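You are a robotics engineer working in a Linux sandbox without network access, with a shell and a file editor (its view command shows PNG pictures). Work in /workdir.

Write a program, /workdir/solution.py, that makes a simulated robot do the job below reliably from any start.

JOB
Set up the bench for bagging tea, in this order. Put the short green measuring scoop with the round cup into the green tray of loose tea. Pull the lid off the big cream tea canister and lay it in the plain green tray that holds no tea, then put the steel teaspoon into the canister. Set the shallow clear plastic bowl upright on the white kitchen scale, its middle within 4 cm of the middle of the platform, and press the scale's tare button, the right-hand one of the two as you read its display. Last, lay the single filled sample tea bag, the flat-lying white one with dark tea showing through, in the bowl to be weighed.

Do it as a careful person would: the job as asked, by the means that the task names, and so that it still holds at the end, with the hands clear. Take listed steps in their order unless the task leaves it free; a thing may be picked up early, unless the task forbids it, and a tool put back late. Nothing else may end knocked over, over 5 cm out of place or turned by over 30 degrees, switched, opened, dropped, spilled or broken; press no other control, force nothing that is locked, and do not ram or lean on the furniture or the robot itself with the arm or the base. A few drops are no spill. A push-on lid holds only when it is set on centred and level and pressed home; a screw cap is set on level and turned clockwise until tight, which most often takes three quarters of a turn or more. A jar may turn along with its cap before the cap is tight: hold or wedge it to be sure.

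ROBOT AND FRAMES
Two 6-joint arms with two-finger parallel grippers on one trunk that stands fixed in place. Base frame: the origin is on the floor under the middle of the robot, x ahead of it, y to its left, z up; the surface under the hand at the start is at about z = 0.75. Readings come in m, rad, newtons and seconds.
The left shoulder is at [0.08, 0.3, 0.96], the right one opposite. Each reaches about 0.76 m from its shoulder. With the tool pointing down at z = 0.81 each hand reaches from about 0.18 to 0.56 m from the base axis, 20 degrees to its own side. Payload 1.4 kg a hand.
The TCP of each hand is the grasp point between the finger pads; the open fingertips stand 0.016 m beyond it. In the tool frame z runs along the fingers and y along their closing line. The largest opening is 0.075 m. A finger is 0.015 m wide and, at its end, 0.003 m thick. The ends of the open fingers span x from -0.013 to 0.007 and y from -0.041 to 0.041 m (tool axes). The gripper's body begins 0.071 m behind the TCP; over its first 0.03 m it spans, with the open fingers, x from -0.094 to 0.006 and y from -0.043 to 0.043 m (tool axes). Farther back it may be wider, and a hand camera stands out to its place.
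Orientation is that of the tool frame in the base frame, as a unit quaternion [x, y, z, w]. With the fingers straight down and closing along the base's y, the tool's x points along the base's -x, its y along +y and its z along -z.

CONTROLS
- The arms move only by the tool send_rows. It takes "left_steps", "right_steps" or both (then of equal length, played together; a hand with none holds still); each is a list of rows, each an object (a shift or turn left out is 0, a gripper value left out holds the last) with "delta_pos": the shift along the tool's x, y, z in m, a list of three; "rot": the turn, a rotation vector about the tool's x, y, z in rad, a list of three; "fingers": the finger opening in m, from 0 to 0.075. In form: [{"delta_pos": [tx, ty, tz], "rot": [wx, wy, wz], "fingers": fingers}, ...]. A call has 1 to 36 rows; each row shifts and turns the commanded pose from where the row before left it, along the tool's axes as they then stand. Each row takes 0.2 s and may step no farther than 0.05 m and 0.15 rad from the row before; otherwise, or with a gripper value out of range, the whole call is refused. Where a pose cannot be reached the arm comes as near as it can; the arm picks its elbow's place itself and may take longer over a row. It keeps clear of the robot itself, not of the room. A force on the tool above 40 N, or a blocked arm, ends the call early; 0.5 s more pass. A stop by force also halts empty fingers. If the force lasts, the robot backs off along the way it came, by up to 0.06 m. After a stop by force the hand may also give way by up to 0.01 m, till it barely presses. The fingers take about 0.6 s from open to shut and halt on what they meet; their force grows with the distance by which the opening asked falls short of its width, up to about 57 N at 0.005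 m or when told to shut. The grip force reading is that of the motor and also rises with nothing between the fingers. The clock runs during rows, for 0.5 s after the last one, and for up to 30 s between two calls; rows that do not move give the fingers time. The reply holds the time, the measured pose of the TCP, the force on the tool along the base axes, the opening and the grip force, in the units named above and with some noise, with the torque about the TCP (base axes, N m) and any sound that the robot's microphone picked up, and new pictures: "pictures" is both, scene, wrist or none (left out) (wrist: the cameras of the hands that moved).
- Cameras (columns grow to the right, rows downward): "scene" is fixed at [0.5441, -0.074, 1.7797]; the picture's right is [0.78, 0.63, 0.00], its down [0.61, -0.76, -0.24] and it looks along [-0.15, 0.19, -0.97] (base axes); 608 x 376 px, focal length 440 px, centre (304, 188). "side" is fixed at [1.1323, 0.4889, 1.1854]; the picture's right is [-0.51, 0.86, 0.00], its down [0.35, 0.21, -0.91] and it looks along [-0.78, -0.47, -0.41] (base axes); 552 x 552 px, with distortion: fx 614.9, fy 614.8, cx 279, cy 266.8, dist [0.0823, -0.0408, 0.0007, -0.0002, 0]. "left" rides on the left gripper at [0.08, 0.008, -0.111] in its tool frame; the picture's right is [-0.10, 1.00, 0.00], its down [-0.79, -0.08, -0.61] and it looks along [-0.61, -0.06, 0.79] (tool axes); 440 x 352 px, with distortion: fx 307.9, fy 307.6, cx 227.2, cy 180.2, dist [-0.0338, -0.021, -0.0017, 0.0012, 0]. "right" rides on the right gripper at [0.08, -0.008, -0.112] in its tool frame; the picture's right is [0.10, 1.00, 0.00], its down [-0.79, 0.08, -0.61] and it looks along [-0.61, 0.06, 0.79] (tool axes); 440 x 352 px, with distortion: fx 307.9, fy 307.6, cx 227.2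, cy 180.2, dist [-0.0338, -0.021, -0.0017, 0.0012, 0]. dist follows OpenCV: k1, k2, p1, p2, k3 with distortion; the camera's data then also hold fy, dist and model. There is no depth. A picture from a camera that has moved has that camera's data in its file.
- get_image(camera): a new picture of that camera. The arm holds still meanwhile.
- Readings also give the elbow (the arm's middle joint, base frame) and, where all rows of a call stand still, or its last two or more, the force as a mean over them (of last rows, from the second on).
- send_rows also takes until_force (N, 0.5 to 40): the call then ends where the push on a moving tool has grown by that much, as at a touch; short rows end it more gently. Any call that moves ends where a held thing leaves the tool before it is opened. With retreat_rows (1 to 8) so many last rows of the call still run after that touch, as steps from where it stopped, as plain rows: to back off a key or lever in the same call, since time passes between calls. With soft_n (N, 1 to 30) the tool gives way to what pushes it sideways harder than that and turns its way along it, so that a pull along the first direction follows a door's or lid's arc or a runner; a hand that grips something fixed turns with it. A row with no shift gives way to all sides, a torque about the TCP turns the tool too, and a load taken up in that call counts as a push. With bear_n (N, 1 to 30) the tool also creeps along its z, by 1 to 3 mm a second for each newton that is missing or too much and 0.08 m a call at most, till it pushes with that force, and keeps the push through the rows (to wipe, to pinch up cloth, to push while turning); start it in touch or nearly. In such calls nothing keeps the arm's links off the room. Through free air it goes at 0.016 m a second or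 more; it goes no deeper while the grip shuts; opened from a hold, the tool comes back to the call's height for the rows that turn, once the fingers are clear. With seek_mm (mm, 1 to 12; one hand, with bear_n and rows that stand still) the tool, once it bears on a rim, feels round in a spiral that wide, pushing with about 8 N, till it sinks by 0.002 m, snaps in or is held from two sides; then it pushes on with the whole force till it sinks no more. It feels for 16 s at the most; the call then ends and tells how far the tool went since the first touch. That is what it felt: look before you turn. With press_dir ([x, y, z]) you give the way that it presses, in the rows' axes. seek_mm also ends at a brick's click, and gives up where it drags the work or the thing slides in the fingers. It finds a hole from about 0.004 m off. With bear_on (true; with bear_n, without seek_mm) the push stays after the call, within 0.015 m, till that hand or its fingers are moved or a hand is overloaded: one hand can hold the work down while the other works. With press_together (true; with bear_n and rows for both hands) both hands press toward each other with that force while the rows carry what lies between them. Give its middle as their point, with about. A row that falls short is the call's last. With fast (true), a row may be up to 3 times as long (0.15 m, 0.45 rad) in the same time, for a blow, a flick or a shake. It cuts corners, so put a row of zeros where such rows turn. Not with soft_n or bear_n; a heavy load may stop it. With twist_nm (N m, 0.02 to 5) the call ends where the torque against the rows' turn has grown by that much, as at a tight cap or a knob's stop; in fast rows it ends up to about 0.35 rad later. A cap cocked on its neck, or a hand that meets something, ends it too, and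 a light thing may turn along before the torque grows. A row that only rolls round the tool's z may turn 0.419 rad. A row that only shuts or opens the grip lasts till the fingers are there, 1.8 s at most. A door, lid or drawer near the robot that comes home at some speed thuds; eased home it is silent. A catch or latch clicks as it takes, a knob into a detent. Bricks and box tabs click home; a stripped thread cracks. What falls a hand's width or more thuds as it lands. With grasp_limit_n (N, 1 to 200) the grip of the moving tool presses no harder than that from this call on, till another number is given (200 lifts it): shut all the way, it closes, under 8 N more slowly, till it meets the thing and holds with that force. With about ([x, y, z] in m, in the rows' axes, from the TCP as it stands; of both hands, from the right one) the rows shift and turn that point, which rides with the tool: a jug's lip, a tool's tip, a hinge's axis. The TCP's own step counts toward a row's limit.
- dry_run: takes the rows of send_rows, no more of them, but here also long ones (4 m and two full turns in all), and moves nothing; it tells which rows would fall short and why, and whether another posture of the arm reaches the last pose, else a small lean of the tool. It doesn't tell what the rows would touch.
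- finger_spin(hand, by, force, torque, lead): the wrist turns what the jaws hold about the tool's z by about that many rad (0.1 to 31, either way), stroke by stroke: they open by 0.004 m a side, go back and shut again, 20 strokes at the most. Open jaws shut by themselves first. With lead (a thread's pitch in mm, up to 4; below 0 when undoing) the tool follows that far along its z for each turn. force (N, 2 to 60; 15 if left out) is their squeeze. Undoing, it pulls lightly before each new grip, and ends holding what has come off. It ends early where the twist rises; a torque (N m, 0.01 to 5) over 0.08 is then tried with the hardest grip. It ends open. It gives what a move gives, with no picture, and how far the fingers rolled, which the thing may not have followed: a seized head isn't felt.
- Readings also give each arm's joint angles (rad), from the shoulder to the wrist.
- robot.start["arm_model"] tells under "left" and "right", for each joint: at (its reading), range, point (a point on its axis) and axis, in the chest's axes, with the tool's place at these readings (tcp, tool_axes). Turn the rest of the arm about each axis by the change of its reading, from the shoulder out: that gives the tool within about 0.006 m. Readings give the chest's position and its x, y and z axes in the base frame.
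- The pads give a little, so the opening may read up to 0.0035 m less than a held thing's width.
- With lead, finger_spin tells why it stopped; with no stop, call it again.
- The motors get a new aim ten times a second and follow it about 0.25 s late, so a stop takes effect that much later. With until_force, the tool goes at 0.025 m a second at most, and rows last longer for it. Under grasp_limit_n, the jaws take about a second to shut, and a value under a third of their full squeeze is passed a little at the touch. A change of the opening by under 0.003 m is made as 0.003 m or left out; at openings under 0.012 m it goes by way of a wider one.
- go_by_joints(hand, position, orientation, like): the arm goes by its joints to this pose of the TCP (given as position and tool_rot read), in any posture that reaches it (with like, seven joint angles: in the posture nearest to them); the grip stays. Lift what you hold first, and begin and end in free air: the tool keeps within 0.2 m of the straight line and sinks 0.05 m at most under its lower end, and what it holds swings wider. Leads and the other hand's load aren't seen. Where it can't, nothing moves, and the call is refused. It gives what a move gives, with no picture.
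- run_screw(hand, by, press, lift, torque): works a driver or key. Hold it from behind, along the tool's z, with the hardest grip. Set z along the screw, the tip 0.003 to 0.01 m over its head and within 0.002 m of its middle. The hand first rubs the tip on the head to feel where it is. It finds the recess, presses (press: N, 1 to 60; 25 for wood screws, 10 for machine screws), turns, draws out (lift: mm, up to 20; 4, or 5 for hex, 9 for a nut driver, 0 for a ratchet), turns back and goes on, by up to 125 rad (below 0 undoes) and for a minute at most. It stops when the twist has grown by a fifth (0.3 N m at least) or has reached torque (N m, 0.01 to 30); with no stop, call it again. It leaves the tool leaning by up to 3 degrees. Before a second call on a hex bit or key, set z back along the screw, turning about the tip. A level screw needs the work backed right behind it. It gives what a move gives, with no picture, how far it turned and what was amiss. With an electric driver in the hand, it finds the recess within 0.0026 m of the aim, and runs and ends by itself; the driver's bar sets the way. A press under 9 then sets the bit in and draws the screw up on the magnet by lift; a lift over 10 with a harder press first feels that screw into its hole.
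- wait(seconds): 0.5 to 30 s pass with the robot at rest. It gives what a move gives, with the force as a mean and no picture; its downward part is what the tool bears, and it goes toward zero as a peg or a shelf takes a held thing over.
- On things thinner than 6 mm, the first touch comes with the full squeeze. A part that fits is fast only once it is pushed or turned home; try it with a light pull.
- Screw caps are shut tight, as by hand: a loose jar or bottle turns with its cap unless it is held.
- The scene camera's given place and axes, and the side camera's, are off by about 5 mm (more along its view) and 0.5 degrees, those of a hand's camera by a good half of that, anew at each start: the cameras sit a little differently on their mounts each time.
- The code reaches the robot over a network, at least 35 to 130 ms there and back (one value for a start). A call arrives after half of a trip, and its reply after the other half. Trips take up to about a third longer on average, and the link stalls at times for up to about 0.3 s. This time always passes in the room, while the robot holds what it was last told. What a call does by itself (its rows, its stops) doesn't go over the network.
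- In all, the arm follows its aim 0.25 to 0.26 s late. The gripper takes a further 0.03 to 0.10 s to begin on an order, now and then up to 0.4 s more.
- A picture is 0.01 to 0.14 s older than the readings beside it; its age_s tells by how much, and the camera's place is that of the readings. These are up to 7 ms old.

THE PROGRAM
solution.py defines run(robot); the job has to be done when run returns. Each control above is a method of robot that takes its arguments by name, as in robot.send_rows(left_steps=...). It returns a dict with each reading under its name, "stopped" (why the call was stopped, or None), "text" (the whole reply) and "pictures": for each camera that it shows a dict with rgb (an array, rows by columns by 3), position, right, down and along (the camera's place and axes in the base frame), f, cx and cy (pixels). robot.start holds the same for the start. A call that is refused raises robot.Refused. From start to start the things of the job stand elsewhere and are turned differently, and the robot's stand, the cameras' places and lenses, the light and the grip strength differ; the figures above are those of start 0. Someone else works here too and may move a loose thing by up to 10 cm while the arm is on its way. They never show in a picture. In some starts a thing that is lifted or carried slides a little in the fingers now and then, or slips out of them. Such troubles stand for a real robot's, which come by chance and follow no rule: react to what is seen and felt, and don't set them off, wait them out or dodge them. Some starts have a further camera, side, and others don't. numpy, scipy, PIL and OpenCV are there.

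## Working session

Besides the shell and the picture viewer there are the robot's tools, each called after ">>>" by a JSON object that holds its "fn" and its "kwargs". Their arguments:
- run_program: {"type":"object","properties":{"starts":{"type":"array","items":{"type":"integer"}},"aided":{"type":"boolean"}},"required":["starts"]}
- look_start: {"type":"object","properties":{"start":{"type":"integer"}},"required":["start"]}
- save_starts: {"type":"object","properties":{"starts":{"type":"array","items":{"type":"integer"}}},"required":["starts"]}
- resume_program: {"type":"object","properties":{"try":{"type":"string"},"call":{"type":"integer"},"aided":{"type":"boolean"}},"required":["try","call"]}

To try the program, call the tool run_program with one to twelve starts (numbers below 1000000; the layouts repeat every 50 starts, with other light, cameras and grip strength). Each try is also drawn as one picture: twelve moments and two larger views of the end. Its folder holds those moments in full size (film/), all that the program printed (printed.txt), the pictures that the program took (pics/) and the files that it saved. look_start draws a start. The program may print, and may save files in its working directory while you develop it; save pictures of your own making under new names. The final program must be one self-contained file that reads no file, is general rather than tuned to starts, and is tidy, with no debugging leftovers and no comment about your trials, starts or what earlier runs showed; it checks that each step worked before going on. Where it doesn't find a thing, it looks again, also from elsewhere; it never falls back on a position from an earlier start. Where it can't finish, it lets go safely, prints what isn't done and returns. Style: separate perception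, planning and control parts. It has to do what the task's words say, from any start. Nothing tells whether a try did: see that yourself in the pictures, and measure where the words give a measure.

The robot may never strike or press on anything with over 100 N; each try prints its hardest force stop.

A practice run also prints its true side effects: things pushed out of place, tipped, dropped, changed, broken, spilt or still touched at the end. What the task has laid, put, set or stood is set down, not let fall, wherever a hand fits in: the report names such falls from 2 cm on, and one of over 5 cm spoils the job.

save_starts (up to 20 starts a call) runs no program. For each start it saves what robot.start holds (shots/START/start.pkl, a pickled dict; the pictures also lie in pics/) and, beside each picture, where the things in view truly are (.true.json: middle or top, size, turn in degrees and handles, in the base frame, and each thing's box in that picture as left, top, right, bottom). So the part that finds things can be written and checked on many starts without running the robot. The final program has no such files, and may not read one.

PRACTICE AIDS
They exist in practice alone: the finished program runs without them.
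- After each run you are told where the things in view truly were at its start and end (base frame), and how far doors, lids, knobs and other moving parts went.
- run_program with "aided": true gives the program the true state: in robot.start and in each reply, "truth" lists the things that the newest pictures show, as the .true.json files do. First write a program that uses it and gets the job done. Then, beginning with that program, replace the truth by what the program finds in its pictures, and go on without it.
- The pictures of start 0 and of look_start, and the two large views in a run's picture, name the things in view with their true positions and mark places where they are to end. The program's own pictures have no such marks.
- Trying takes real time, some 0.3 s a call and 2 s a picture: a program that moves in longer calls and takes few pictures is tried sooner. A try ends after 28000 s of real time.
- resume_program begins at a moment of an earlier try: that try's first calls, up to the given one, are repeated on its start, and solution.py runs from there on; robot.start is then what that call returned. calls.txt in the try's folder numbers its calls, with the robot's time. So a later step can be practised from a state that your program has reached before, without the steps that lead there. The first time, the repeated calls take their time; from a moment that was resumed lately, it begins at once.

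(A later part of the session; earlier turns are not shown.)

>>> {"fn": "run_program", "kwargs": {"starts": [24,32,33,34,35,36,37,38,39,50], "aided": true}}

```text
start 24: the program ran to its end; ended at 292 s after 247 calls; force stops 0; side effects: none; picture: runs/018_start24/film.png
truly, at the start (base frame, m): measuring scoop middle [0.635, 0.228, 0.767], turned -123.0 degrees; tea tray middle [0.652, 0.07, 0.78], turned -88.0 degrees; stock canister middle [0.42, 0.22, 0.8], turned -90.0 degrees; spare tray top [0.641, 0.236, 0.754], turned -87.0 degrees; teaspoon middle [0.382, -0.126, 0.757], turned -87.0 degrees; weighing bowl middle [0.42, 0.05, 0.769], turned -90.0 degrees; scale platform top [0.579, -0.114, 0.782], turned -90.0 degrees; tare button middle [0.489, -0.101, 0.772], slid to -0.0 (shut 0.0, open 0.002); sample tea bag middle [0.39, -0.25, 0.757], turned -90.0 degrees; lid middle [0.42, 0.22, 0.858], turned -90.0 degrees; empty tea bag middle [0.517, -0.258, 0.754]; empty tea bag middle [0.527, -0.256, 0.758]; filled tea bag middle [0.553, 0.373, 0.825], turned -89.0 degrees; empty tea bag middle [0.526, -0.252, 0.756]; empty tea bag middle [0.537, -0.266, 0.757]; filled tea bag middle [0.573, 0.374, 0.825], turned -90.0 degrees
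truly, at the end (base frame, m): measuring scoop middle [0.584, 0.064, 0.782], turned -164.0 degrees; tea tray middle [0.652, 0.07, 0.78], turned -89.0 degrees; stock canister middle [0.42, 0.22, 0.8], turned -90.0 degrees; teaspoon middle [0.429, 0.221, 0.808], turned -133.0 degrees; weighing bowl middle [0.592, -0.101, 0.801], turned -106.0 degrees; scale platform top [0.579, -0.114, 0.782], turned -90.0 degrees; tare button middle [0.489, -0.101, 0.772], slid to -0.0 (shut 0.0, open 0.002); sample tea bag middle [0.597, -0.101, 0.794]; empty tea bag middle [0.517, -0.259, 0.75]; empty tea bag middle [0.527, -0.256, 0.758]; empty tea bag middle [0.526, -0.252, 0.756]; empty tea bag middle [0.537, -0.266, 0.757]; filled tea bag middle [0.56, 0.45, 0.825], turned -89.0 degrees; filled tea bag middle [0.567, 0.524, 0.826], turned -89.0 degrees; filled tea bag middle [0.553, 0.373, 0.825], turned -89.0 degrees; filled tea bag middle [0.577, 0.449, 0.826], turned -91.0 degrees
truly, parts that move: tare button slides from 0 (shut) to 2 (open) mm: -0 at the start, -0 to 1.5 on the way, -0 at the end; power button slides from 0 (shut) to 2 (open) mm: -0 at the start, -0 to -0 on the way, -0 at the end
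The bench is set up.

start 32: the program ran to its end; ended at 288 s after 240 calls; force stops 0; side effects: none; picture: runs/018_start32/film.png
truly, at the start (base frame, m): measuring scoop middle [0.635, 0.178, 0.767], turned -123.0 degrees; tea tray middle [0.652, 0.02, 0.78], turned -88.0 degrees; stock canister middle [0.406, 0.177, 0.8], turned -175.0 degrees; spare tray top [0.641, 0.186, 0.754], turned -87.0 degrees; teaspoon middle [0.4, -0.15, 0.757], turned 0.0 degrees; weighing bowl middle [0.42, 0.0, 0.769], turned -90.0 degrees; scale platform top [0.579, -0.164, 0.782], turned -90.0 degrees; tare button middle [0.489, -0.151, 0.772], slid to -0.0 (shut 0.0, open 0.002); sample tea bag middle [0.39, -0.3, 0.757], turned -90.0 degrees; lid middle [0.406, 0.177, 0.858], turned -175.0 degrees; empty tea bag middle [0.517, -0.308, 0.754]; filled tea bag middle [0.553, 0.323, 0.825], turned -89.0 degrees; empty tea bag middle [0.527, -0.306, 0.758]; empty tea bag middle [0.526, -0.302, 0.756]; empty tea bag middle [0.537, -0.316, 0.757]; filled tea bag middle [0.573, 0.324, 0.825], turned -90.0 degrees
truly, at the end (base frame, m): measuring scoop middle [0.584, 0.023, 0.783], turned 180.0 degrees; tea tray middle [0.652, 0.02, 0.78], turned -89.0 degrees; stock canister middle [0.404, 0.177, 0.8], turned -176.0 degrees; spare tray top [0.641, 0.187, 0.754], turned -87.0 degrees; teaspoon middle [0.403, 0.146, 0.816], turned 87.0 degrees; weighing bowl middle [0.6, -0.148, 0.801], turned -166.0 degrees; scale platform top [0.579, -0.164, 0.782], turned -90.0 degrees; tare button middle [0.489, -0.151, 0.772], slid to -0.0 (shut 0.0, open 0.002); sample tea bag middle [0.603, -0.149, 0.794]; empty tea bag middle [0.517, -0.308, 0.752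]; empty tea bag middle [0.527, -0.306, 0.758]; empty tea bag middle [0.526, -0.302, 0.756]; empty tea bag middle [0.537, -0.316, 0.757]; power button middle [0.495, -0.131, 0.772], slid to -0.0 (shut 0.0, open 0.002); pink basket middle [0.597, -0.312, 0.786], turned -91.0 degrees; filled tea bag middle [0.567, 0.474, 0.826], turned -89.0 degrees
truly, parts that move: tare button slides from 0 (shut) to 2 (open) mm: -0 at the start, -0 to 1.5 on the way, -0 at the end; power button slides from 0 (shut) to 2 (open) mm: -0 at the start, -0 to -0 on the way, -0 at the end
The bench is set up.

start 33: the program ran to its end; ended at 274 s after 244 calls; force stops 0; side effects: none; picture: runs/018_start33/film.png
truly, at the start (base frame, m): measuring scoop middle [0.585, 0.178, 0.767], turned -123.0 degrees; tea tray middle [0.602, 0.02, 0.78], turned -88.0 degrees; stock canister middle [0.348, 0.179, 0.8], turned -19.0 degrees; spare tray top [0.591, 0.186, 0.754], turned -87.0 degrees; teaspoon middle [0.355, -0.18, 0.757], turned -85.0 degrees; weighing bowl middle [0.37, 0.0, 0.769], turned -90.0 degrees; scale platform top [0.529, -0.164, 0.782], turned -90.0 degrees; tare button middle [0.439, -0.151, 0.772], slid to -0.0 (shut 0.0, open 0.002); sample tea bag middle [0.34, -0.3, 0.757], turned -90.0 degrees; lid middle [0.348, 0.179, 0.858], turned -19.0 degrees; filled tea bag middle [0.503, 0.323, 0.825], turned -89.0 degrees; empty tea bag middle [0.467, -0.308, 0.754]; empty tea bag middle [0.477, -0.306, 0.758]; empty tea bag middle [0.476, -0.302, 0.756]; empty tea bag middle [0.484, -0.312, 0.756]; filled tea bag middle [0.523, 0.324, 0.825], turned -90.0 degrees
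truly, at the end (base frame, m): measuring scoop middle [0.533, 0.017, 0.784], turned -163.0 degrees; tea tray middle [0.602, 0.02, 0.78], turned -89.0 degrees; stock canister middle [0.347, 0.179, 0.8], turned -19.0 degrees; spare tray top [0.591, 0.186, 0.754], turned -87.0 degrees; teaspoon middle [0.361, 0.177, 0.809], turned -175.0 degrees; weighing bowl middle [0.54, -0.148, 0.801], turned 178.0 degrees; scale platform top [0.529, -0.164, 0.782], turned -90.0 degrees; tare button middle [0.439, -0.151, 0.772], slid to -0.0 (shut 0.0, open 0.002); sample tea bag middle [0.544, -0.149, 0.794]; empty tea bag middle [0.477, -0.306, 0.758]; empty tea bag middle [0.476, -0.302, 0.756]; empty tea bag middle [0.487, -0.316, 0.757]; power button middle [0.445, -0.131, 0.772], slid to -0.0 (shut 0.0, open 0.002); pink basket middle [0.547, -0.312, 0.786], turned -91.0 degrees; empty tea bag middle [0.566, -0.315, 0.797]; filled tea bag middle [0.517, 0.474, 0.826], turned -89.0 degrees
truly, parts that move: tare button slides from 0 (shut) to 2 (open) mm: -0 at the start, -0 to 1.5 on the way, -0 at the end; power button slides from 0 (shut) to 2 (open) mm: -0 at the start, -0 to -0 on the way, -0 at the end
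The bench is set up.

start 34: the program ran to its end; ended at 294 s after 259 calls; force stops 0; side effects: none; picture: runs/018_start34/film.png
truly, at the start (base frame, m): measuring scoop middle [0.635, 0.228, 0.767], turned -123.0 degrees; tea tray middle [0.652, 0.07, 0.78], turned -88.0 degrees; stock canister middle [0.417, 0.211, 0.8], turned 2.0 degrees; spare tray top [0.641, 0.236, 0.754], turned -87.0 degrees; teaspoon middle [0.4, -0.1, 0.757], turned 0.0 degrees; weighing bowl middle [0.42, 0.05, 0.769], turned -90.0 degrees; scale platform top [0.579, -0.114, 0.782], turned -90.0 degrees; tare button middle [0.489, -0.101, 0.772], slid to -0.0 (shut 0.0, open 0.002); sample tea bag middle [0.39, -0.25, 0.757], turned -90.0 degrees; lid middle [0.417, 0.211, 0.858], turned 2.0 degrees; empty tea bag middle [0.517, -0.258, 0.754]; empty tea bag middle [0.527, -0.256, 0.758]; empty tea bag middle [0.526, -0.252, 0.756]; filled tea bag middle [0.553, 0.373, 0.825], turned -89.0 degrees; empty tea bag middle [0.534, -0.262, 0.756]; empty tea bag middle [0.537, -0.266, 0.757]
truly, at the end (base frame, m): measuring scoop middle [0.588, 0.071, 0.789], turned -145.0 degrees; tea tray middle [0.652, 0.072, 0.78], turned -89.0 degrees; stock canister middle [0.416, 0.211, 0.8], turned 2.0 degrees; spare tray top [0.641, 0.236, 0.754], turned -87.0 degrees; teaspoon middle [0.418, 0.206, 0.807], turned 84.0 degrees; weighing bowl middle [0.592, -0.087, 0.801], turned -171.0 degrees; scale platform top [0.579, -0.114, 0.782], turned -90.0 degrees; tare button middle [0.489, -0.101, 0.772], slid to -0.0 (shut 0.0, open 0.002); sample tea bag middle [0.595, -0.092, 0.794]; empty tea bag middle [0.517, -0.258, 0.754]; empty tea bag middle [0.527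, -0.256, 0.758]; empty tea bag middle [0.526, -0.252, 0.756]; empty tea bag middle [0.534, -0.262, 0.756]; empty tea bag middle [0.537, -0.266, 0.757]; filled tea bag middle [0.56, 0.45, 0.825], turned -89.0 degrees; filled tea bag middle [0.567, 0.524, 0.826], turned -89.0 degrees
truly, parts that move: tare button slides from 0 (shut) to 2 (open) mm: -0 at the start, -0 to 1.5 on the way, -0 at the end; power button slides from 0 (shut) to 2 (open) mm: -0 at the start, -0 to -0 on the way, -0 at the end
The bench is set up.

start 35: the program ran to its end; ended at 294 s after 260 calls; force stops 0; side effects: none; picture: runs/018_start35/film.png
truly, at the start (base frame, m): measuring scoop middle [0.685, 0.278, 0.767], turned -123.0 degrees; tea tray middle [0.702, 0.12, 0.78], turned -88.0 degrees; stock canister middle [0.455, 0.269, 0.8], turned 106.0 degrees; spare tray top [0.691, 0.286, 0.754], turned -87.0 degrees; teaspoon middle [0.45, -0.05, 0.757], turned 0.0 degrees; weighing bowl middle [0.47, 0.1, 0.769], turned -90.0 degrees; scale platform top [0.629, -0.064, 0.782], turned -90.0 degrees; tare button middle [0.539, -0.051, 0.772], slid to -0.0 (shut 0.0, open 0.002); sample tea bag middle [0.44, -0.2, 0.757], turned -90.0 degrees; lid middle [0.455, 0.269, 0.858], turned 106.0 degrees; empty tea bag middle [0.567, -0.208, 0.754]; empty tea bag middle [0.577, -0.206, 0.758]; empty tea bag middle [0.576, -0.202, 0.756]; empty tea bag middle [0.587, -0.216, 0.757]; filled tea bag middle [0.603, 0.423, 0.825], turned -89.0 degrees; filled tea bag middle [0.623, 0.424, 0.825], turned -90.0 degrees
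truly, at the end (base frame, m): measuring scoop middle [0.633, 0.117, 0.783], turned -160.0 degrees; tea tray middle [0.702, 0.12, 0.78], turned -89.0 degrees; stock canister middle [0.455, 0.269, 0.8], turned 106.0 degrees; spare tray top [0.691, 0.285, 0.754], turned -87.0 degrees; teaspoon middle [0.458, 0.256, 0.809], turned 93.0 degrees; weighing bowl middle [0.644, -0.057, 0.801], turned -113.0 degrees; scale platform top [0.629, -0.064, 0.782], turned -90.0 degrees; tare button middle [0.539, -0.051, 0.772], slid to -0.0 (shut 0.0, open 0.002); sample tea bag middle [0.648, -0.052, 0.794]; empty tea bag middle [0.577, -0.206, 0.758]; empty tea bag middle [0.576, -0.202, 0.756]; empty tea bag middle [0.587, -0.216, 0.757]; filled tea bag middle [0.61, 0.5, 0.825], turned -89.0 degrees; filled tea bag middle [0.603, 0.423, 0.825], turned -89.0 degrees; filled tea bag middle [0.617, 0.574, 0.826], turned -89.0 degrees; filled tea bag middle [0.627, 0.499, 0.826], turned -91.0 degrees
truly, parts that move: tare button slides from 0 (shut) to 2 (open) mm: -0 at the start, -0 to 1.5 on the way, -0 at the end; power button slides from 0 (shut) to 2 (open) mm: -0 at the start, -0 to -0 on the way, -0 at the end
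The bench is set up.

start 36: the program ran to its end; ended at 295 s after 247 calls; force stops 0; side effects: none; picture: runs/018_start36/film.png
truly, at the start (base frame, m): measuring scoop middle [0.585, 0.178, 0.767], turned -123.0 degrees; tea tray middle [0.602, 0.02, 0.78], turned -88.0 degrees; stock canister middle [0.353, 0.178, 0.8], turned -87.0 degrees; spare tray top [0.591, 0.186, 0.754], turned -87.0 degrees; teaspoon middle [0.351, -0.179, 0.757], turned 83.0 degrees; weighing bowl middle [0.37, 0.0, 0.769], turned -90.0 degrees; scale platform top [0.529, -0.164, 0.782], turned -90.0 degrees; tare button middle [0.439, -0.151, 0.772], slid to -0.0 (shut 0.0, open 0.002); sample tea bag middle [0.34, -0.3, 0.757], turned -90.0 degrees; lid middle [0.353, 0.178, 0.858], turned -87.0 degrees; filled tea bag middle [0.503, 0.323, 0.825], turned -89.0 degrees; empty tea bag middle [0.467, -0.308, 0.754]; empty tea bag middle [0.477, -0.306, 0.758]; empty tea bag middle [0.476, -0.302, 0.756]; filled tea bag middle [0.523, 0.324, 0.825], turned -90.0 degrees; empty tea bag middle [0.484, -0.312, 0.756]
truly, at the end (base frame, m): measuring scoop middle [0.553, 0.015, 0.778], turned -163.0 degrees; tea tray middle [0.602, 0.02, 0.78], turned -89.0 degrees; stock canister middle [0.353, 0.178, 0.8], turned -87.0 degrees; spare tray top [0.591, 0.186, 0.754], turned -87.0 degrees; teaspoon middle [0.363, 0.183, 0.807], turned -167.0 degrees; weighing bowl middle [0.542, -0.149, 0.801], turned 178.0 degrees; scale platform top [0.529, -0.164, 0.782], turned -90.0 degrees; tare button middle [0.439, -0.151, 0.772], slid to -0.0 (shut 0.0, open 0.002); sample tea bag middle [0.546, -0.149, 0.794]; empty tea bag middle [0.467, -0.308, 0.754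]; empty tea bag middle [0.477, -0.306, 0.758]; empty tea bag middle [0.476, -0.302, 0.756]; empty tea bag middle [0.484, -0.312, 0.756]; empty tea bag middle [0.487, -0.316, 0.757]; power button middle [0.445, -0.131, 0.772], slid to -0.0 (shut 0.0, open 0.002); filled tea bag middle [0.517, 0.474, 0.826], turned -89.0 degrees
truly, parts that move: tare button slides from 0 (shut) to 2 (open) mm: -0 at the start, -0 to 1.5 on the way, -0 at the end; power button slides from 0 (shut) to 2 (open) mm: -0 at the start, -0 to -0 on the way, -0 at the end
The bench is set up.

start 37: the program ran to its end; ended at 278 s after 244 calls; force stops 0; side effects: none; picture: runs/018_start37/film.png
truly, at the start (base frame, m): measuring scoop middle [0.635, 0.278, 0.767], turned -123.0 degrees; tea tray middle [0.652, 0.12, 0.78], turned -88.0 degrees; stock canister middle [0.396, 0.26, 0.8], turned -171.0 degrees; spare tray top [0.641, 0.286, 0.754], turned -87.0 degrees; teaspoon middle [0.4, -0.05, 0.757], turned 0.0 degrees; weighing bowl middle [0.42, 0.1, 0.769], turned -90.0 degrees; scale platform top [0.579, -0.064, 0.782], turned -90.0 degrees; tare button middle [0.489, -0.051, 0.772], slid to -0.0 (shut 0.0, open 0.002); sample tea bag middle [0.39, -0.2, 0.757], turned -90.0 degrees; lid middle [0.396, 0.26, 0.858], turned -171.0 degrees; empty tea bag middle [0.517, -0.208, 0.754]; empty tea bag middle [0.527, -0.206, 0.758]; empty tea bag middle [0.526, -0.202, 0.756]; empty tea bag middle [0.537, -0.216, 0.757]; pink basket middle [0.597, -0.212, 0.786], turned -91.0 degrees; empty tea bag middle [0.616, -0.215, 0.797]
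truly, at the end (base frame, m): measuring scoop middle [0.574, 0.112, 0.784], turned -166.0 degrees; tea tray middle [0.652, 0.12, 0.78], turned -88.0 degrees; stock canister middle [0.396, 0.26, 0.8], turned -171.0 degrees; spare tray top [0.641, 0.285, 0.754], turned -86.0 degrees; teaspoon middle [0.396, 0.249, 0.808], turned 91.0 degrees; weighing bowl middle [0.585, -0.05, 0.801], turned -104.0 degrees; scale platform top [0.579, -0.064, 0.782], turned -90.0 degrees; tare button middle [0.489, -0.051, 0.772], slid to -0.0 (shut 0.0, open 0.002); sample tea bag middle [0.589, -0.053, 0.794]; empty tea bag middle [0.527, -0.207, 0.758]; empty tea bag middle [0.526, -0.203, 0.756]; empty tea bag middle [0.537, -0.217, 0.757]; filled tea bag middle [0.56, 0.5, 0.825], turned -89.0 degrees; filled tea bag middle [0.553, 0.423, 0.825], turned -89.0 degrees; filled tea bag middle [0.567, 0.574, 0.826], turned -89.0 degrees; filled tea bag middle [0.577, 0.499, 0.826], turned -91.0 degrees
truly, parts that move: tare button slides from 0 (shut) to 2 (open) mm: -0 at the start, -0 to 1.5 on the way, -0 at the end; power button slides from 0 (shut) to 2 (open) mm: -0 at the start, -0 to -0 on the way, -0 at the end
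The bench is set up.

start 38: the program ran to its end; ended at 296 s after 246 calls; force stops 0; side effects: none; picture: runs/018_start38/film.png
truly, at the start (base frame, m): measuring scoop middle [0.585, 0.178, 0.767], turned -123.0 degrees; tea tray middle [0.602, 0.02, 0.78], turned -88.0 degrees; stock canister middle [0.359, 0.167, 0.8], turned -167.0 degrees; spare tray top [0.591, 0.186, 0.754], turned -87.0 degrees; teaspoon middle [0.318, -0.176, 0.757], turned -101.0 degrees; weighing bowl middle [0.37, 0.0, 0.769], turned -90.0 degrees; scale platform top [0.529, -0.164, 0.782], turned -90.0 degrees; tare button middle [0.439, -0.151, 0.772], slid to -0.0 (shut 0.0, open 0.002); sample tea bag middle [0.34, -0.3, 0.757], turned -90.0 degrees; filled tea bag middle [0.503, 0.323, 0.825], turned -89.0 degrees; lid middle [0.359, 0.167, 0.858], turned -167.0 degrees; empty tea bag middle [0.467, -0.308, 0.754]; empty tea bag middle [0.477, -0.306, 0.758]; empty tea bag middle [0.476, -0.302, 0.756]; filled tea bag middle [0.523, 0.324, 0.825], turned -90.0 degrees; empty tea bag middle [0.484, -0.312, 0.756]
truly, at the end (base frame, m): measuring scoop middle [0.534, 0.02, 0.779], turned -160.0 degrees; tea tray middle [0.602, 0.021, 0.78], turned -89.0 degrees; stock canister middle [0.358, 0.168, 0.8], turned -167.0 degrees; spare tray top [0.591, 0.187, 0.754], turned -87.0 degrees; teaspoon middle [0.371, 0.17, 0.81], turned 180.0 degrees; weighing bowl middle [0.55, -0.153, 0.801], turned -160.0 degrees; scale platform top [0.529, -0.164, 0.782], turned -90.0 degrees; tare button middle [0.439, -0.151, 0.772], slid to -0.0 (shut 0.0, open 0.002); sample tea bag middle [0.554, -0.154, 0.794]; empty tea bag middle [0.467, -0.308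, 0.754]; empty tea bag middle [0.477, -0.306, 0.758]; empty tea bag middle [0.476, -0.302, 0.756]; empty tea bag middle [0.487, -0.316, 0.757]; filled tea bag middle [0.517, 0.474, 0.826], turned -89.0 degrees; filled tea bag middle [0.51, 0.4, 0.825], turned -89.0 degrees; power button middle [0.445, -0.131, 0.772], slid to -0.0 (shut 0.0, open 0.002)
truly, parts that move: tare button slides from 0 (shut) to 2 (open) mm: -0 at the start, -0 to 1.5 on the way, -0 at the end; power button slides from 0 (shut) to 2 (open) mm: -0 at the start, -0 to -0 on the way, -0 at the end
The bench is set up.

start 39: the program ran to its end; ended at 267 s after 246 calls; force stops 0; side effects: none; picture: runs/018_start39/film.png
truly, at the start (base frame, m): measuring scoop middle [0.635, 0.228, 0.767], turned -123.0 degrees; tea tray middle [0.652, 0.07, 0.78], turned -88.0 degrees; stock canister middle [0.4, 0.224, 0.8], turned 172.0 degrees; spare tray top [0.641, 0.236, 0.754], turned -87.0 degrees; teaspoon middle [0.4, -0.1, 0.757], turned 0.0 degrees; weighing bowl middle [0.42, 0.05, 0.769], turned -90.0 degrees; scale platform top [0.579, -0.114, 0.782], turned -90.0 degrees; tare button middle [0.489, -0.101, 0.772], slid to -0.0 (shut 0.0, open 0.002); sample tea bag middle [0.39, -0.25, 0.757], turned -90.0 degrees; lid middle [0.4, 0.224, 0.858], turned 172.0 degrees; empty tea bag middle [0.517, -0.258, 0.754]; empty tea bag middle [0.527, -0.256, 0.758]; empty tea bag middle [0.526, -0.252, 0.756]; filled tea bag middle [0.553, 0.373, 0.825], turned -89.0 degrees; empty tea bag middle [0.534, -0.262, 0.756]; empty tea bag middle [0.537, -0.266, 0.757]
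truly, at the end (base frame, m): measuring scoop middle [0.582, 0.063, 0.784], turned -167.0 degrees; tea tray middle [0.652, 0.07, 0.78], turned -89.0 degrees; stock canister middle [0.4, 0.224, 0.8], turned 172.0 degrees; spare tray top [0.641, 0.235, 0.754], turned -87.0 degrees; teaspoon middle [0.401, 0.212, 0.808], turned 93.0 degrees; weighing bowl middle [0.598, -0.106, 0.801], turned -114.0 degrees; scale platform top [0.579, -0.114, 0.782], turned -90.0 degrees; tare button middle [0.489, -0.101, 0.772], slid to -0.0 (shut 0.0, open 0.002); sample tea bag middle [0.603, -0.107, 0.794]; empty tea bag middle [0.517, -0.258, 0.754]; empty tea bag middle [0.527, -0.256, 0.758]; empty tea bag middle [0.526, -0.252, 0.756]; empty tea bag middle [0.534, -0.262, 0.756]; empty tea bag middle [0.537, -0.266, 0.757]; filled tea bag middle [0.56, 0.45, 0.825], turned -89.0 degrees; filled tea bag middle [0.567, 0.524, 0.826], turned -89.0 degrees
truly, parts that move: tare button slides from 0 (shut) to 2 (open) mm: -0 at the start, -0 to 1.5 on the way, -0 at the end; power button slides from 0 (shut) to 2 (open) mm: -0 at the start, -0 to -0 on the way, -0 at the end
The bench is set up.

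start 50: the program ran to its end; ended at 283 s after 242 calls; force stops 0; side effects: none; picture: runs/018_start50/film.png
truly, at the start (base frame, m): measuring scoop middle [0.635, 0.278, 0.767], turned -123.0 degrees; tea tray middle [0.652, 0.12, 0.78], turned -88.0 degrees; stock canister middle [0.402, 0.269, 0.8], turned 165.0 degrees; spare tray top [0.641, 0.286, 0.754], turned -87.0 degrees; teaspoon middle [0.367, -0.069, 0.757], turned 89.0 degrees; weighing bowl middle [0.42, 0.1, 0.769], turned -90.0 degrees; scale platform top [0.579, -0.064, 0.782], turned -90.0 degrees; tare button middle [0.489, -0.051, 0.772], slid to -0.0 (shut 0.0, open 0.002); sample tea bag middle [0.39, -0.2, 0.757], turned -90.0 degrees; lid middle [0.402, 0.269, 0.858], turned 165.0 degrees; empty tea bag middle [0.517, -0.208, 0.754]; empty tea bag middle [0.527, -0.206, 0.758]; empty tea bag middle [0.526, -0.202, 0.756]; empty tea bag middle [0.537, -0.216, 0.757]; pink basket middle [0.597, -0.212, 0.786], turned -91.0 degrees; empty tea bag middle [0.616, -0.215, 0.797]
truly, at the end (base frame, m): measuring scoop middle [0.575, 0.118, 0.783], turned -138.0 degrees; tea tray middle [0.65, 0.121, 0.78], turned -89.0 degrees; stock canister middle [0.404, 0.27, 0.8], turned 167.0 degrees; spare tray top [0.641, 0.286, 0.754], turned -87.0 degrees; teaspoon middle [0.426, 0.289, 0.815], turned -142.0 degrees; weighing bowl middle [0.585, -0.052, 0.801], turned -114.0 degrees; scale platform top [0.579, -0.064, 0.782], turned -90.0 degrees; tare button middle [0.489, -0.051, 0.772], slid to -0.0 (shut 0.0, open 0.002); sample tea bag middle [0.588, -0.045, 0.794]; empty tea bag middle [0.517, -0.208, 0.754]; empty tea bag middle [0.527, -0.206, 0.758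]; empty tea bag middle [0.526, -0.202, 0.756]; filled tea bag middle [0.56, 0.5, 0.825], turned -89.0 degrees; filled tea bag middle [0.553, 0.423, 0.825], turned -89.0 degrees; empty tea bag middle [0.537, -0.216, 0.757]; filled tea bag middle [0.567, 0.574, 0.826], turned -89.0 degrees
truly, parts that move: tare button slides from 0 (shut) to 2 (open) mm: -0 at the start, -0 to 1.4 on the way, -0 at the end; power button slides from 0 (shut) to 2 (open) mm: -0 at the start, -0 to -0 on the way, -0 at the end
The bench is set up.
```

```bash
cd /workdir && ls && wc -l src/*.py dev/*.py && cat build.sh && cat tools/brief.sh && tools/brief.sh 018 'VERDICT|MOVED|Trouble|STOPPED' 220
```

```text
__pycache__
build.sh
dev
pics
runs
shots
solution.py
src
start0
tools
view
   149 src/10_head.py
   486 src/20_vision.py
   227 src/30_kin.py
   204 src/35_plan.py
   143 src/40_control.py
   177 src/45_bench.py
   308 src/50_job.py
   115 dev/base.py
    25 dev/e1.py
    35 dev/e2.py
    50 dev/e3.py
    16 dev/e4.py
    40 dev/e5.py
   114 dev/harness.py
    14 dev/p1.py
    28 dev/p2.py
    24 dev/truth.py
  2155 total
#!/bin/sh
cd /workdir
if [ "$1" = final ]; then cat src/*.py > solution.py; else cat src/*.py dev/truth.py dev/harness.py $1 > solution.py; fi
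python3 -m py_compile solution.py
#!/bin/sh
# brief.sh RUNPREFIX [pattern]
for f in /workdir/runs/$1*/out.txt; do echo "== $(basename $(dirname $f))"; grep -E "${2:-MOVED|STOPPED|SHORT|ROUTE|Trouble|Not done|VERDICT|Traceback|Error|FAIL|thud}" $f | grep -v "MOVED sample tea bag.*tilt" | cut -c1-${3:-170}; done
== 018_start24
[247|291s] VERDICT ok bowl 18 scoop tilt 7 bag 5 shifts {}
== 018_start32
[240|288s] VERDICT ok bowl 26 scoop tilt 9 bag 3 shifts {}
== 018_start33
[220|250s] STOPPED stopped in row 1 (right hand): the held thing left the tool; the commanded pose is now the measured one
[244|274s] VERDICT ok bowl 19 scoop tilt 4 bag 4 shifts {}
== 018_start34
[12|22s] MOVED measuring scoop [635 228 767] -> [606 232 767] tilt 0 hands [617 244 822] [ 262 -340 1000]
[13|22s] MOVED measuring scoop [606 232 767] -> [572 236 767] tilt 0 hands [618 244 824] [ 262 -340 1000]
[236|270s] STOPPED stopped in row 3 (right hand): the held thing left the tool; the commanded pose is now the measured one
[251|283s] MOVED weighing bowl [593 -97 801] -> [592 -86 801] tilt 0 hands [ 222  501 1000] [566 -88 811]
[259|294s] VERDICT ok bowl 30 scoop tilt 5 bag 6 shifts {}
== 018_start35
[260|293s] VERDICT ok bowl 17 scoop tilt 8 bag 6 shifts {}
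== 018_start36
[224|270s] STOPPED stopped in row 3 (right hand): the held thing left the tool; the commanded pose is now the measured one
[247|294s] VERDICT ok bowl 20 scoop tilt 3 bag 4 shifts {}
== 018_start37
[244|278s] VERDICT ok bowl 15 scoop tilt 10 bag 5 shifts {}
== 018_start38
[224|272s] STOPPED stopped in row 3 (right hand): the held thing left the tool; the commanded pose is now the measured one
[246|296s] VERDICT ok bowl 24 scoop tilt 10 bag 4 shifts {}
== 018_start39
[224|245s] STOPPED stopped in row 4 (right hand): the held thing left the tool; the commanded pose is now the measured one
[246|267s] VERDICT ok bowl 21 scoop tilt 6 bag 5 shifts {}
== 018_start50
[242|283s] VERDICT ok bowl 13 scoop tilt 4 bag 8 shifts {}
```

```bash
cd /workdir && cat src/50_job.py
```

```text
# =====================================================================================
# The job
# =====================================================================================

class Job:
    """The steps. Each one raises Interrupted unless it ends with its result seen or heard."""

    ATTEMPTS = 6

    def __init__(self, robot):
        self.arms = [Arm(robot, 'left'), Arm(robot, 'right')]
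        self.bench = Bench(robot, self.arms)
        self.bare = np.ones(len(TEA_SPOTS))
        self.moved = set()    # the things that have been in a hand

    # ----- Moving a thing -----

    def piece(self, kind):
        """What the fingers take: the thing, or the lid of a shut canister."""
        thing = self.bench.things[kind]
        return Thing('lid', thing.place + LID_SEAT * UP) if kind == 'canister' else thing

    def plan(self, arm, kind, rests):
        return plan_hold(arm.kinematics, self.piece(kind), rests(), self.bench.obstacles(kind))

    def choose_arm(self, kind, rests):
        values = [self.plan(arm, kind, rests)[0] for arm in self.arms]
        if max(values) == -np.inf:
            return self.bench.nearest_arm(self.bench.things[kind].place)
        return self.arms[np.argmax(values)]

    def holds(self, arm, handling):
        arm.send([arm.STILL])
        return handling.widths[0] < arm.opening < handling.widths[1]

    def take(self, arm, kind, rests):
        """Measures a thing from afar and again from just above, and grips it."""
        bench, handling = self.bench, HANDLING[self.piece(kind).kind]
        hold = self.plan(arm, kind, rests)[1]
        for _ in range(3):
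            bench.inspect(arm, kind, hold and hold.pose(self.piece(kind))[1])
            value, hold = self.plan(arm, kind, rests)
            if not hold:
                raise Interrupted(f'the {arm.side} hand finds no way to take the {kind}')
            place, axes = hold.pose(self.piece(kind))
            note('hold', kind, arm, value, place, axes)
            arm.travel(place + handling.hover * UP, axes, bench.obstacles(), place[2], handling.opening)
            arm.reach(place + handling.hover * UP, axes, 0.003, 2)
            if bench.confirm(arm, bench.things[kind]):
                break
        else:
            raise Interrupted(f'the {kind} was lost from sight')
        place, axes = hold.pose(self.piece(kind))
        if handling.flat:     # tilted fingers leave the table as they shut, so the hand has to follow them down
            arm.lower(place, axes, 0.012, 0.011, 0.002 + 0.7 * handling.opening * abs(axes[2, 1]))
        else:
            arm.lower(place, axes)
        note('at', kind, arm, value, place, axes)
        arm.load = hold.in_hand(handling.body)
        arm.grip(handling.shut, handling.squeeze)
        note('shut', kind, arm, value, place, axes)
        if not self.holds(arm, handling):
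            raise Interrupted(f'the fingers missed the {kind}')
        self.moved.add(self.piece(kind).kind)
        bench.change('canister', 'open canister') if kind == 'canister' else bench.forget(kind)
        return hold

    def carry(self, arm, handling, hold, target, rests):
        """Takes what the hand holds to above the target. Gives the pose in which to let go."""
        value, place, axes = plan_release(arm.kinematics, handling, hold, rests(), self.bench.obstacles())
        note('release', target, arm, value, place, axes)
        if value == -np.inf:
            raise Interrupted(f'the {arm.side} hand finds no way into the {target}')
        arm.travel(place + handling.entry * UP, axes, self.bench.obstacles(), place[2])
        note('over', target, arm, value, place, axes)
        return place, axes

    def put(self, arm, handling, hold, target, rests):
        """Lifts what the hand holds, carries it to the target, follows that if it was moved, and sets it down."""
        bench = self.bench
        arm.rise(0.03)
        note('lifted', target, arm, 0, arm.place, arm.axes)
        place, axes = self.carry(arm, handling, hold, target, rests)
        if bench.looks_moved(target, bench.scene_view()):
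            bench.locate(target)
            place, axes = self.carry(arm, handling, hold, target, rests)
        if not self.holds(arm, handling):
            raise Interrupted('the hand has lost what it held')
        arm.lower(place, axes, handling.sink)
        if handling.snug:
            arm.shift(limited((axes @ hold.thing_axes)[:, 2] * [1, 1, 0], handling.snug), 0.006)
        note('down', target, arm, 0, place, axes)
        self.let_go(arm, handling.opening)
        note('left', target, arm, 0, place, axes)

    def let_go(self, arm, opening):
        arm.load = None
        arm.grip(opening)
        arm.rise(0.06)

    def put_back(self, arm, handling, place, axes):
        arm.travel(place + handling.entry * UP, axes, self.bench.obstacles(), place[2])
        arm.lower(place, axes, handling.sink)
        self.let_go(arm, handling.opening)
        raise Interrupted('the hand has put back what it took')

    def transfer(self, kind, target, rests, arm):
        """Moves a thing to the target; if that can't be done, back to where it was taken from."""
        handling = HANDLING[self.piece(kind).kind]
        hold = self.take(arm, kind, rests)
        put = partial(self.put, arm, handling, hold, target, rests)
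        put_back = partial(self.put_back, arm, handling, arm.place, arm.axes)
        for move in [put] * 4 + [put_back] * 3:
            try:
                return move()
            except Interrupted:
                if arm.load is None or not self.holds(arm, handling):
                    raise
        raise Interrupted(f'the {kind} could not be put down')

    def recover(self):
        """Frees the fingers and takes the hands up and away."""
        for arm in self.arms:
            arm.shun()
            if arm.opening < 0.024 or arm.load is not None:
                self.let_go(arm, min(arm.opening + 0.025, OPEN))
        self.bench.park(*self.arms)

    # ----- The steps -----

    def inspect(self, kind, arm=None):
        return self.bench.inspect(arm or self.bench.nearest_arm(self.bench.things[kind].place), kind)

    def put_scoop(self):
        bench = self.bench

        def rests():
            return scoop_rests(bench.things['tea tray'], self.bare)

        def is_done():
            tray = self.inspect('tea tray')
            self.bare = bare_tea(bench.view, tray, TEA_SPOTS)
            return 'scoop' in self.moved and scoop_in_tea(bench.view, tray)

        bench.locate('tea tray', 'plain tray')
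        if is_done():
            return
        if 'scoop' not in bench.things:
            bench.locate('scoop')
        self.transfer('scoop', 'tea tray', rests, self.choose_arm('scoop', rests))
        if not is_done():
            raise Interrupted('the scoop is not in the tea')

    def lay_lid(self):
        bench = self.bench

        def rests():
            return lid_rests(bench.things['plain tray'])

        def is_done():
            tray = self.inspect('plain tray')
            return lid_in_tray(bench.view, tray)

        bench.locate('plain tray')
        if 'lid' in self.moved and is_done():
            return
        if 'open canister' in bench.things and bench.shows_as('open canister', 'canister'):
            bench.change('open canister', 'canister')
        kind = 'lid' if 'open canister' in bench.things else 'canister'
        if kind not in bench.things:
            bench.locate(kind)
        self.transfer(kind, 'plain tray', rests, self.choose_arm(kind, rests))
        if not is_done():
            raise Interrupted('the lid is not in the plain tray')

    def put_spoon(self):
        bench = self.bench

        def rests():
            return spoon_rests(bench.things['open canister'])

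        def is_done():
            for arm in self.arms:
                canister = self.inspect('open canister', arm)
                if spoon_in_canister(bench.view, canister):
                    return True
            return False

        bench.locate('open canister')
        if 'spoon' in self.moved and is_done():
            return
        if 'spoon' not in bench.things:
            bench.locate('spoon')
        arm = self.choose_arm('spoon', rests)
        self.inspect('open canister', arm)
        self.transfer('spoon', 'open canister', rests, arm)
        if not is_done():
            # It mirrors the tea and may not show. It was felt until it was let go inside, so unless it lies about, it is in.
            bench.survey('spoon')
            if 'spoon' in bench.things:
                raise Interrupted('the spoon is not in the canister')

    def bowl_is_on_scale(self):
        bowl, scale = self.inspect('bowl'), self.bench.things['scale front']
        judged('bowl', level_distance(bowl.place, scale.place), scale.local(bowl.place))
        return level_distance(bowl.place, scale.place) < 0.032

    def set_bowl(self):
        bench = self.bench
        scale = 'scale front' if 'scale front' in bench.things else 'scale'

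        def rests():
            return bowl_rests(bench.things[scale], bench.obstacles(scale, 'bowl'))

        bench.locate(scale, 'bowl')
        if 'bowl' in self.moved and self.bowl_is_on_scale():
            return
        arm = self.choose_arm('bowl', rests)
        self.inspect(scale, arm)
        bench.change(scale, 'scale front')
        scale = 'scale front'
        self.transfer('bowl', scale, rests, arm)
        bench.things['bowl'] = bench.supported(Thing('bowl', rests().spots[0]))
        if not self.bowl_is_on_scale():
            raise Interrupted('the bowl is not on the middle of the scale')

    def tare(self):
        bench = self.bench
        bench.locate('scale front')

        def plan(arm):
            return plan_press(arm.kinematics, bench.things['scale front'], bench.obstacles('scale front'))

        arm = max(self.arms, key=lambda candidate: plan(candidate)[0])
        scale = bench.inspect(arm, 'scale front', plan(arm)[1].pose(bench.things['scale front'])[1])
        value, hold = plan(arm)
        if value == -np.inf:
            raise Interrupted('the hand finds no way to the tare button')
        place, axes = hold.pose(scale)
        note('hold', 'tare', arm, value, place, axes)
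        back = -axes[:, 2]
        arm.travel(place + 0.045 * back + 0.02 * UP, axes, bench.obstacles(), place[2], 0.0)
        for height in (0.045 * back + 0.02 * UP, 0.03 * UP):
            arm.reach(place + height, axes)
            scale = bench.confirm(arm, scale)
            if not scale:
                raise Interrupted('the buttons were lost from sight')
            place = hold.pose(scale)[0]
        arm.sounds.clear()
        arm.lower(place, axes, 0.0)
        note('touch', 'tare', arm, value, place, axes)
        while not any('click' in sound for sound in arm.sounds) and arm.place[2] - arm.aim_place[2] < 0.028 and arm.place[2] > place[2] - 0.015:
            arm.shift(-0.004 * UP)
            note('press', 'tare', arm, value, place, axes)
        arm.shift(-0.006 * UP)
        note('pressed', 'tare', arm, value, place, axes)
        arm.follow([place + 0.015 * UP, place + 0.06 * back + 0.02 * UP], [arm.aim_axes] * 2, 0.012)
        if not any('click' in sound for sound in arm.sounds):
            raise Interrupted('the tare button did not click')

    def lay_bag(self):
        bench = self.bench

        def rests():
            return bag_rests(bench.things['bowl'])

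        def is_done():
            bowl = self.inspect('bowl')
            return 'bag' in self.moved and bag_in_bowl(bench.view, bowl)

        bench.locate('bowl')
        if is_done():
            return
        if 'bag' not in bench.things:
            bench.locate('bag')
        self.transfer('bag', 'bowl', rests, self.choose_arm('bag', rests))
        if not is_done():
            raise Interrupted('the bag is not in the bowl')

    def attempt(self, step):
        """Tries a step until it has worked, and tells whether it has."""
        for attempt in range(self.ATTEMPTS):
            try:
                if attempt:
                    self.recover()
                step()
                for arm in self.arms:
                    arm.kinematics.shunned.clear()
                return True
            except Interrupted as trouble:
                print(f'Trouble: {trouble}.')
        return False

    def do(self):
        steps = [('put the scoop into the tea', self.put_scoop), ('lay the lid in the plain tray', self.lay_lid),
                 ('put the teaspoon into the canister', self.put_spoon), ('set the bowl on the scale', self.set_bowl),
                 ('press the tare button', self.tare), ('lay the sample bag in the bowl', self.lay_bag)]
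        self.attempt(lambda: self.bench.survey('tea tray', 'plain tray', 'scoop', 'canister', 'spoon', 'bowl', 'scale', 'basket', 'bag'))
        while steps and self.attempt(steps[0][1]):
            steps.pop(0)
        self.attempt(self.recover)
        print('Not done: ' + '; '.join(name for name, _ in steps) + '.' if steps else 'The bench is set up.')


def run(robot):
    Job(robot).do()
```

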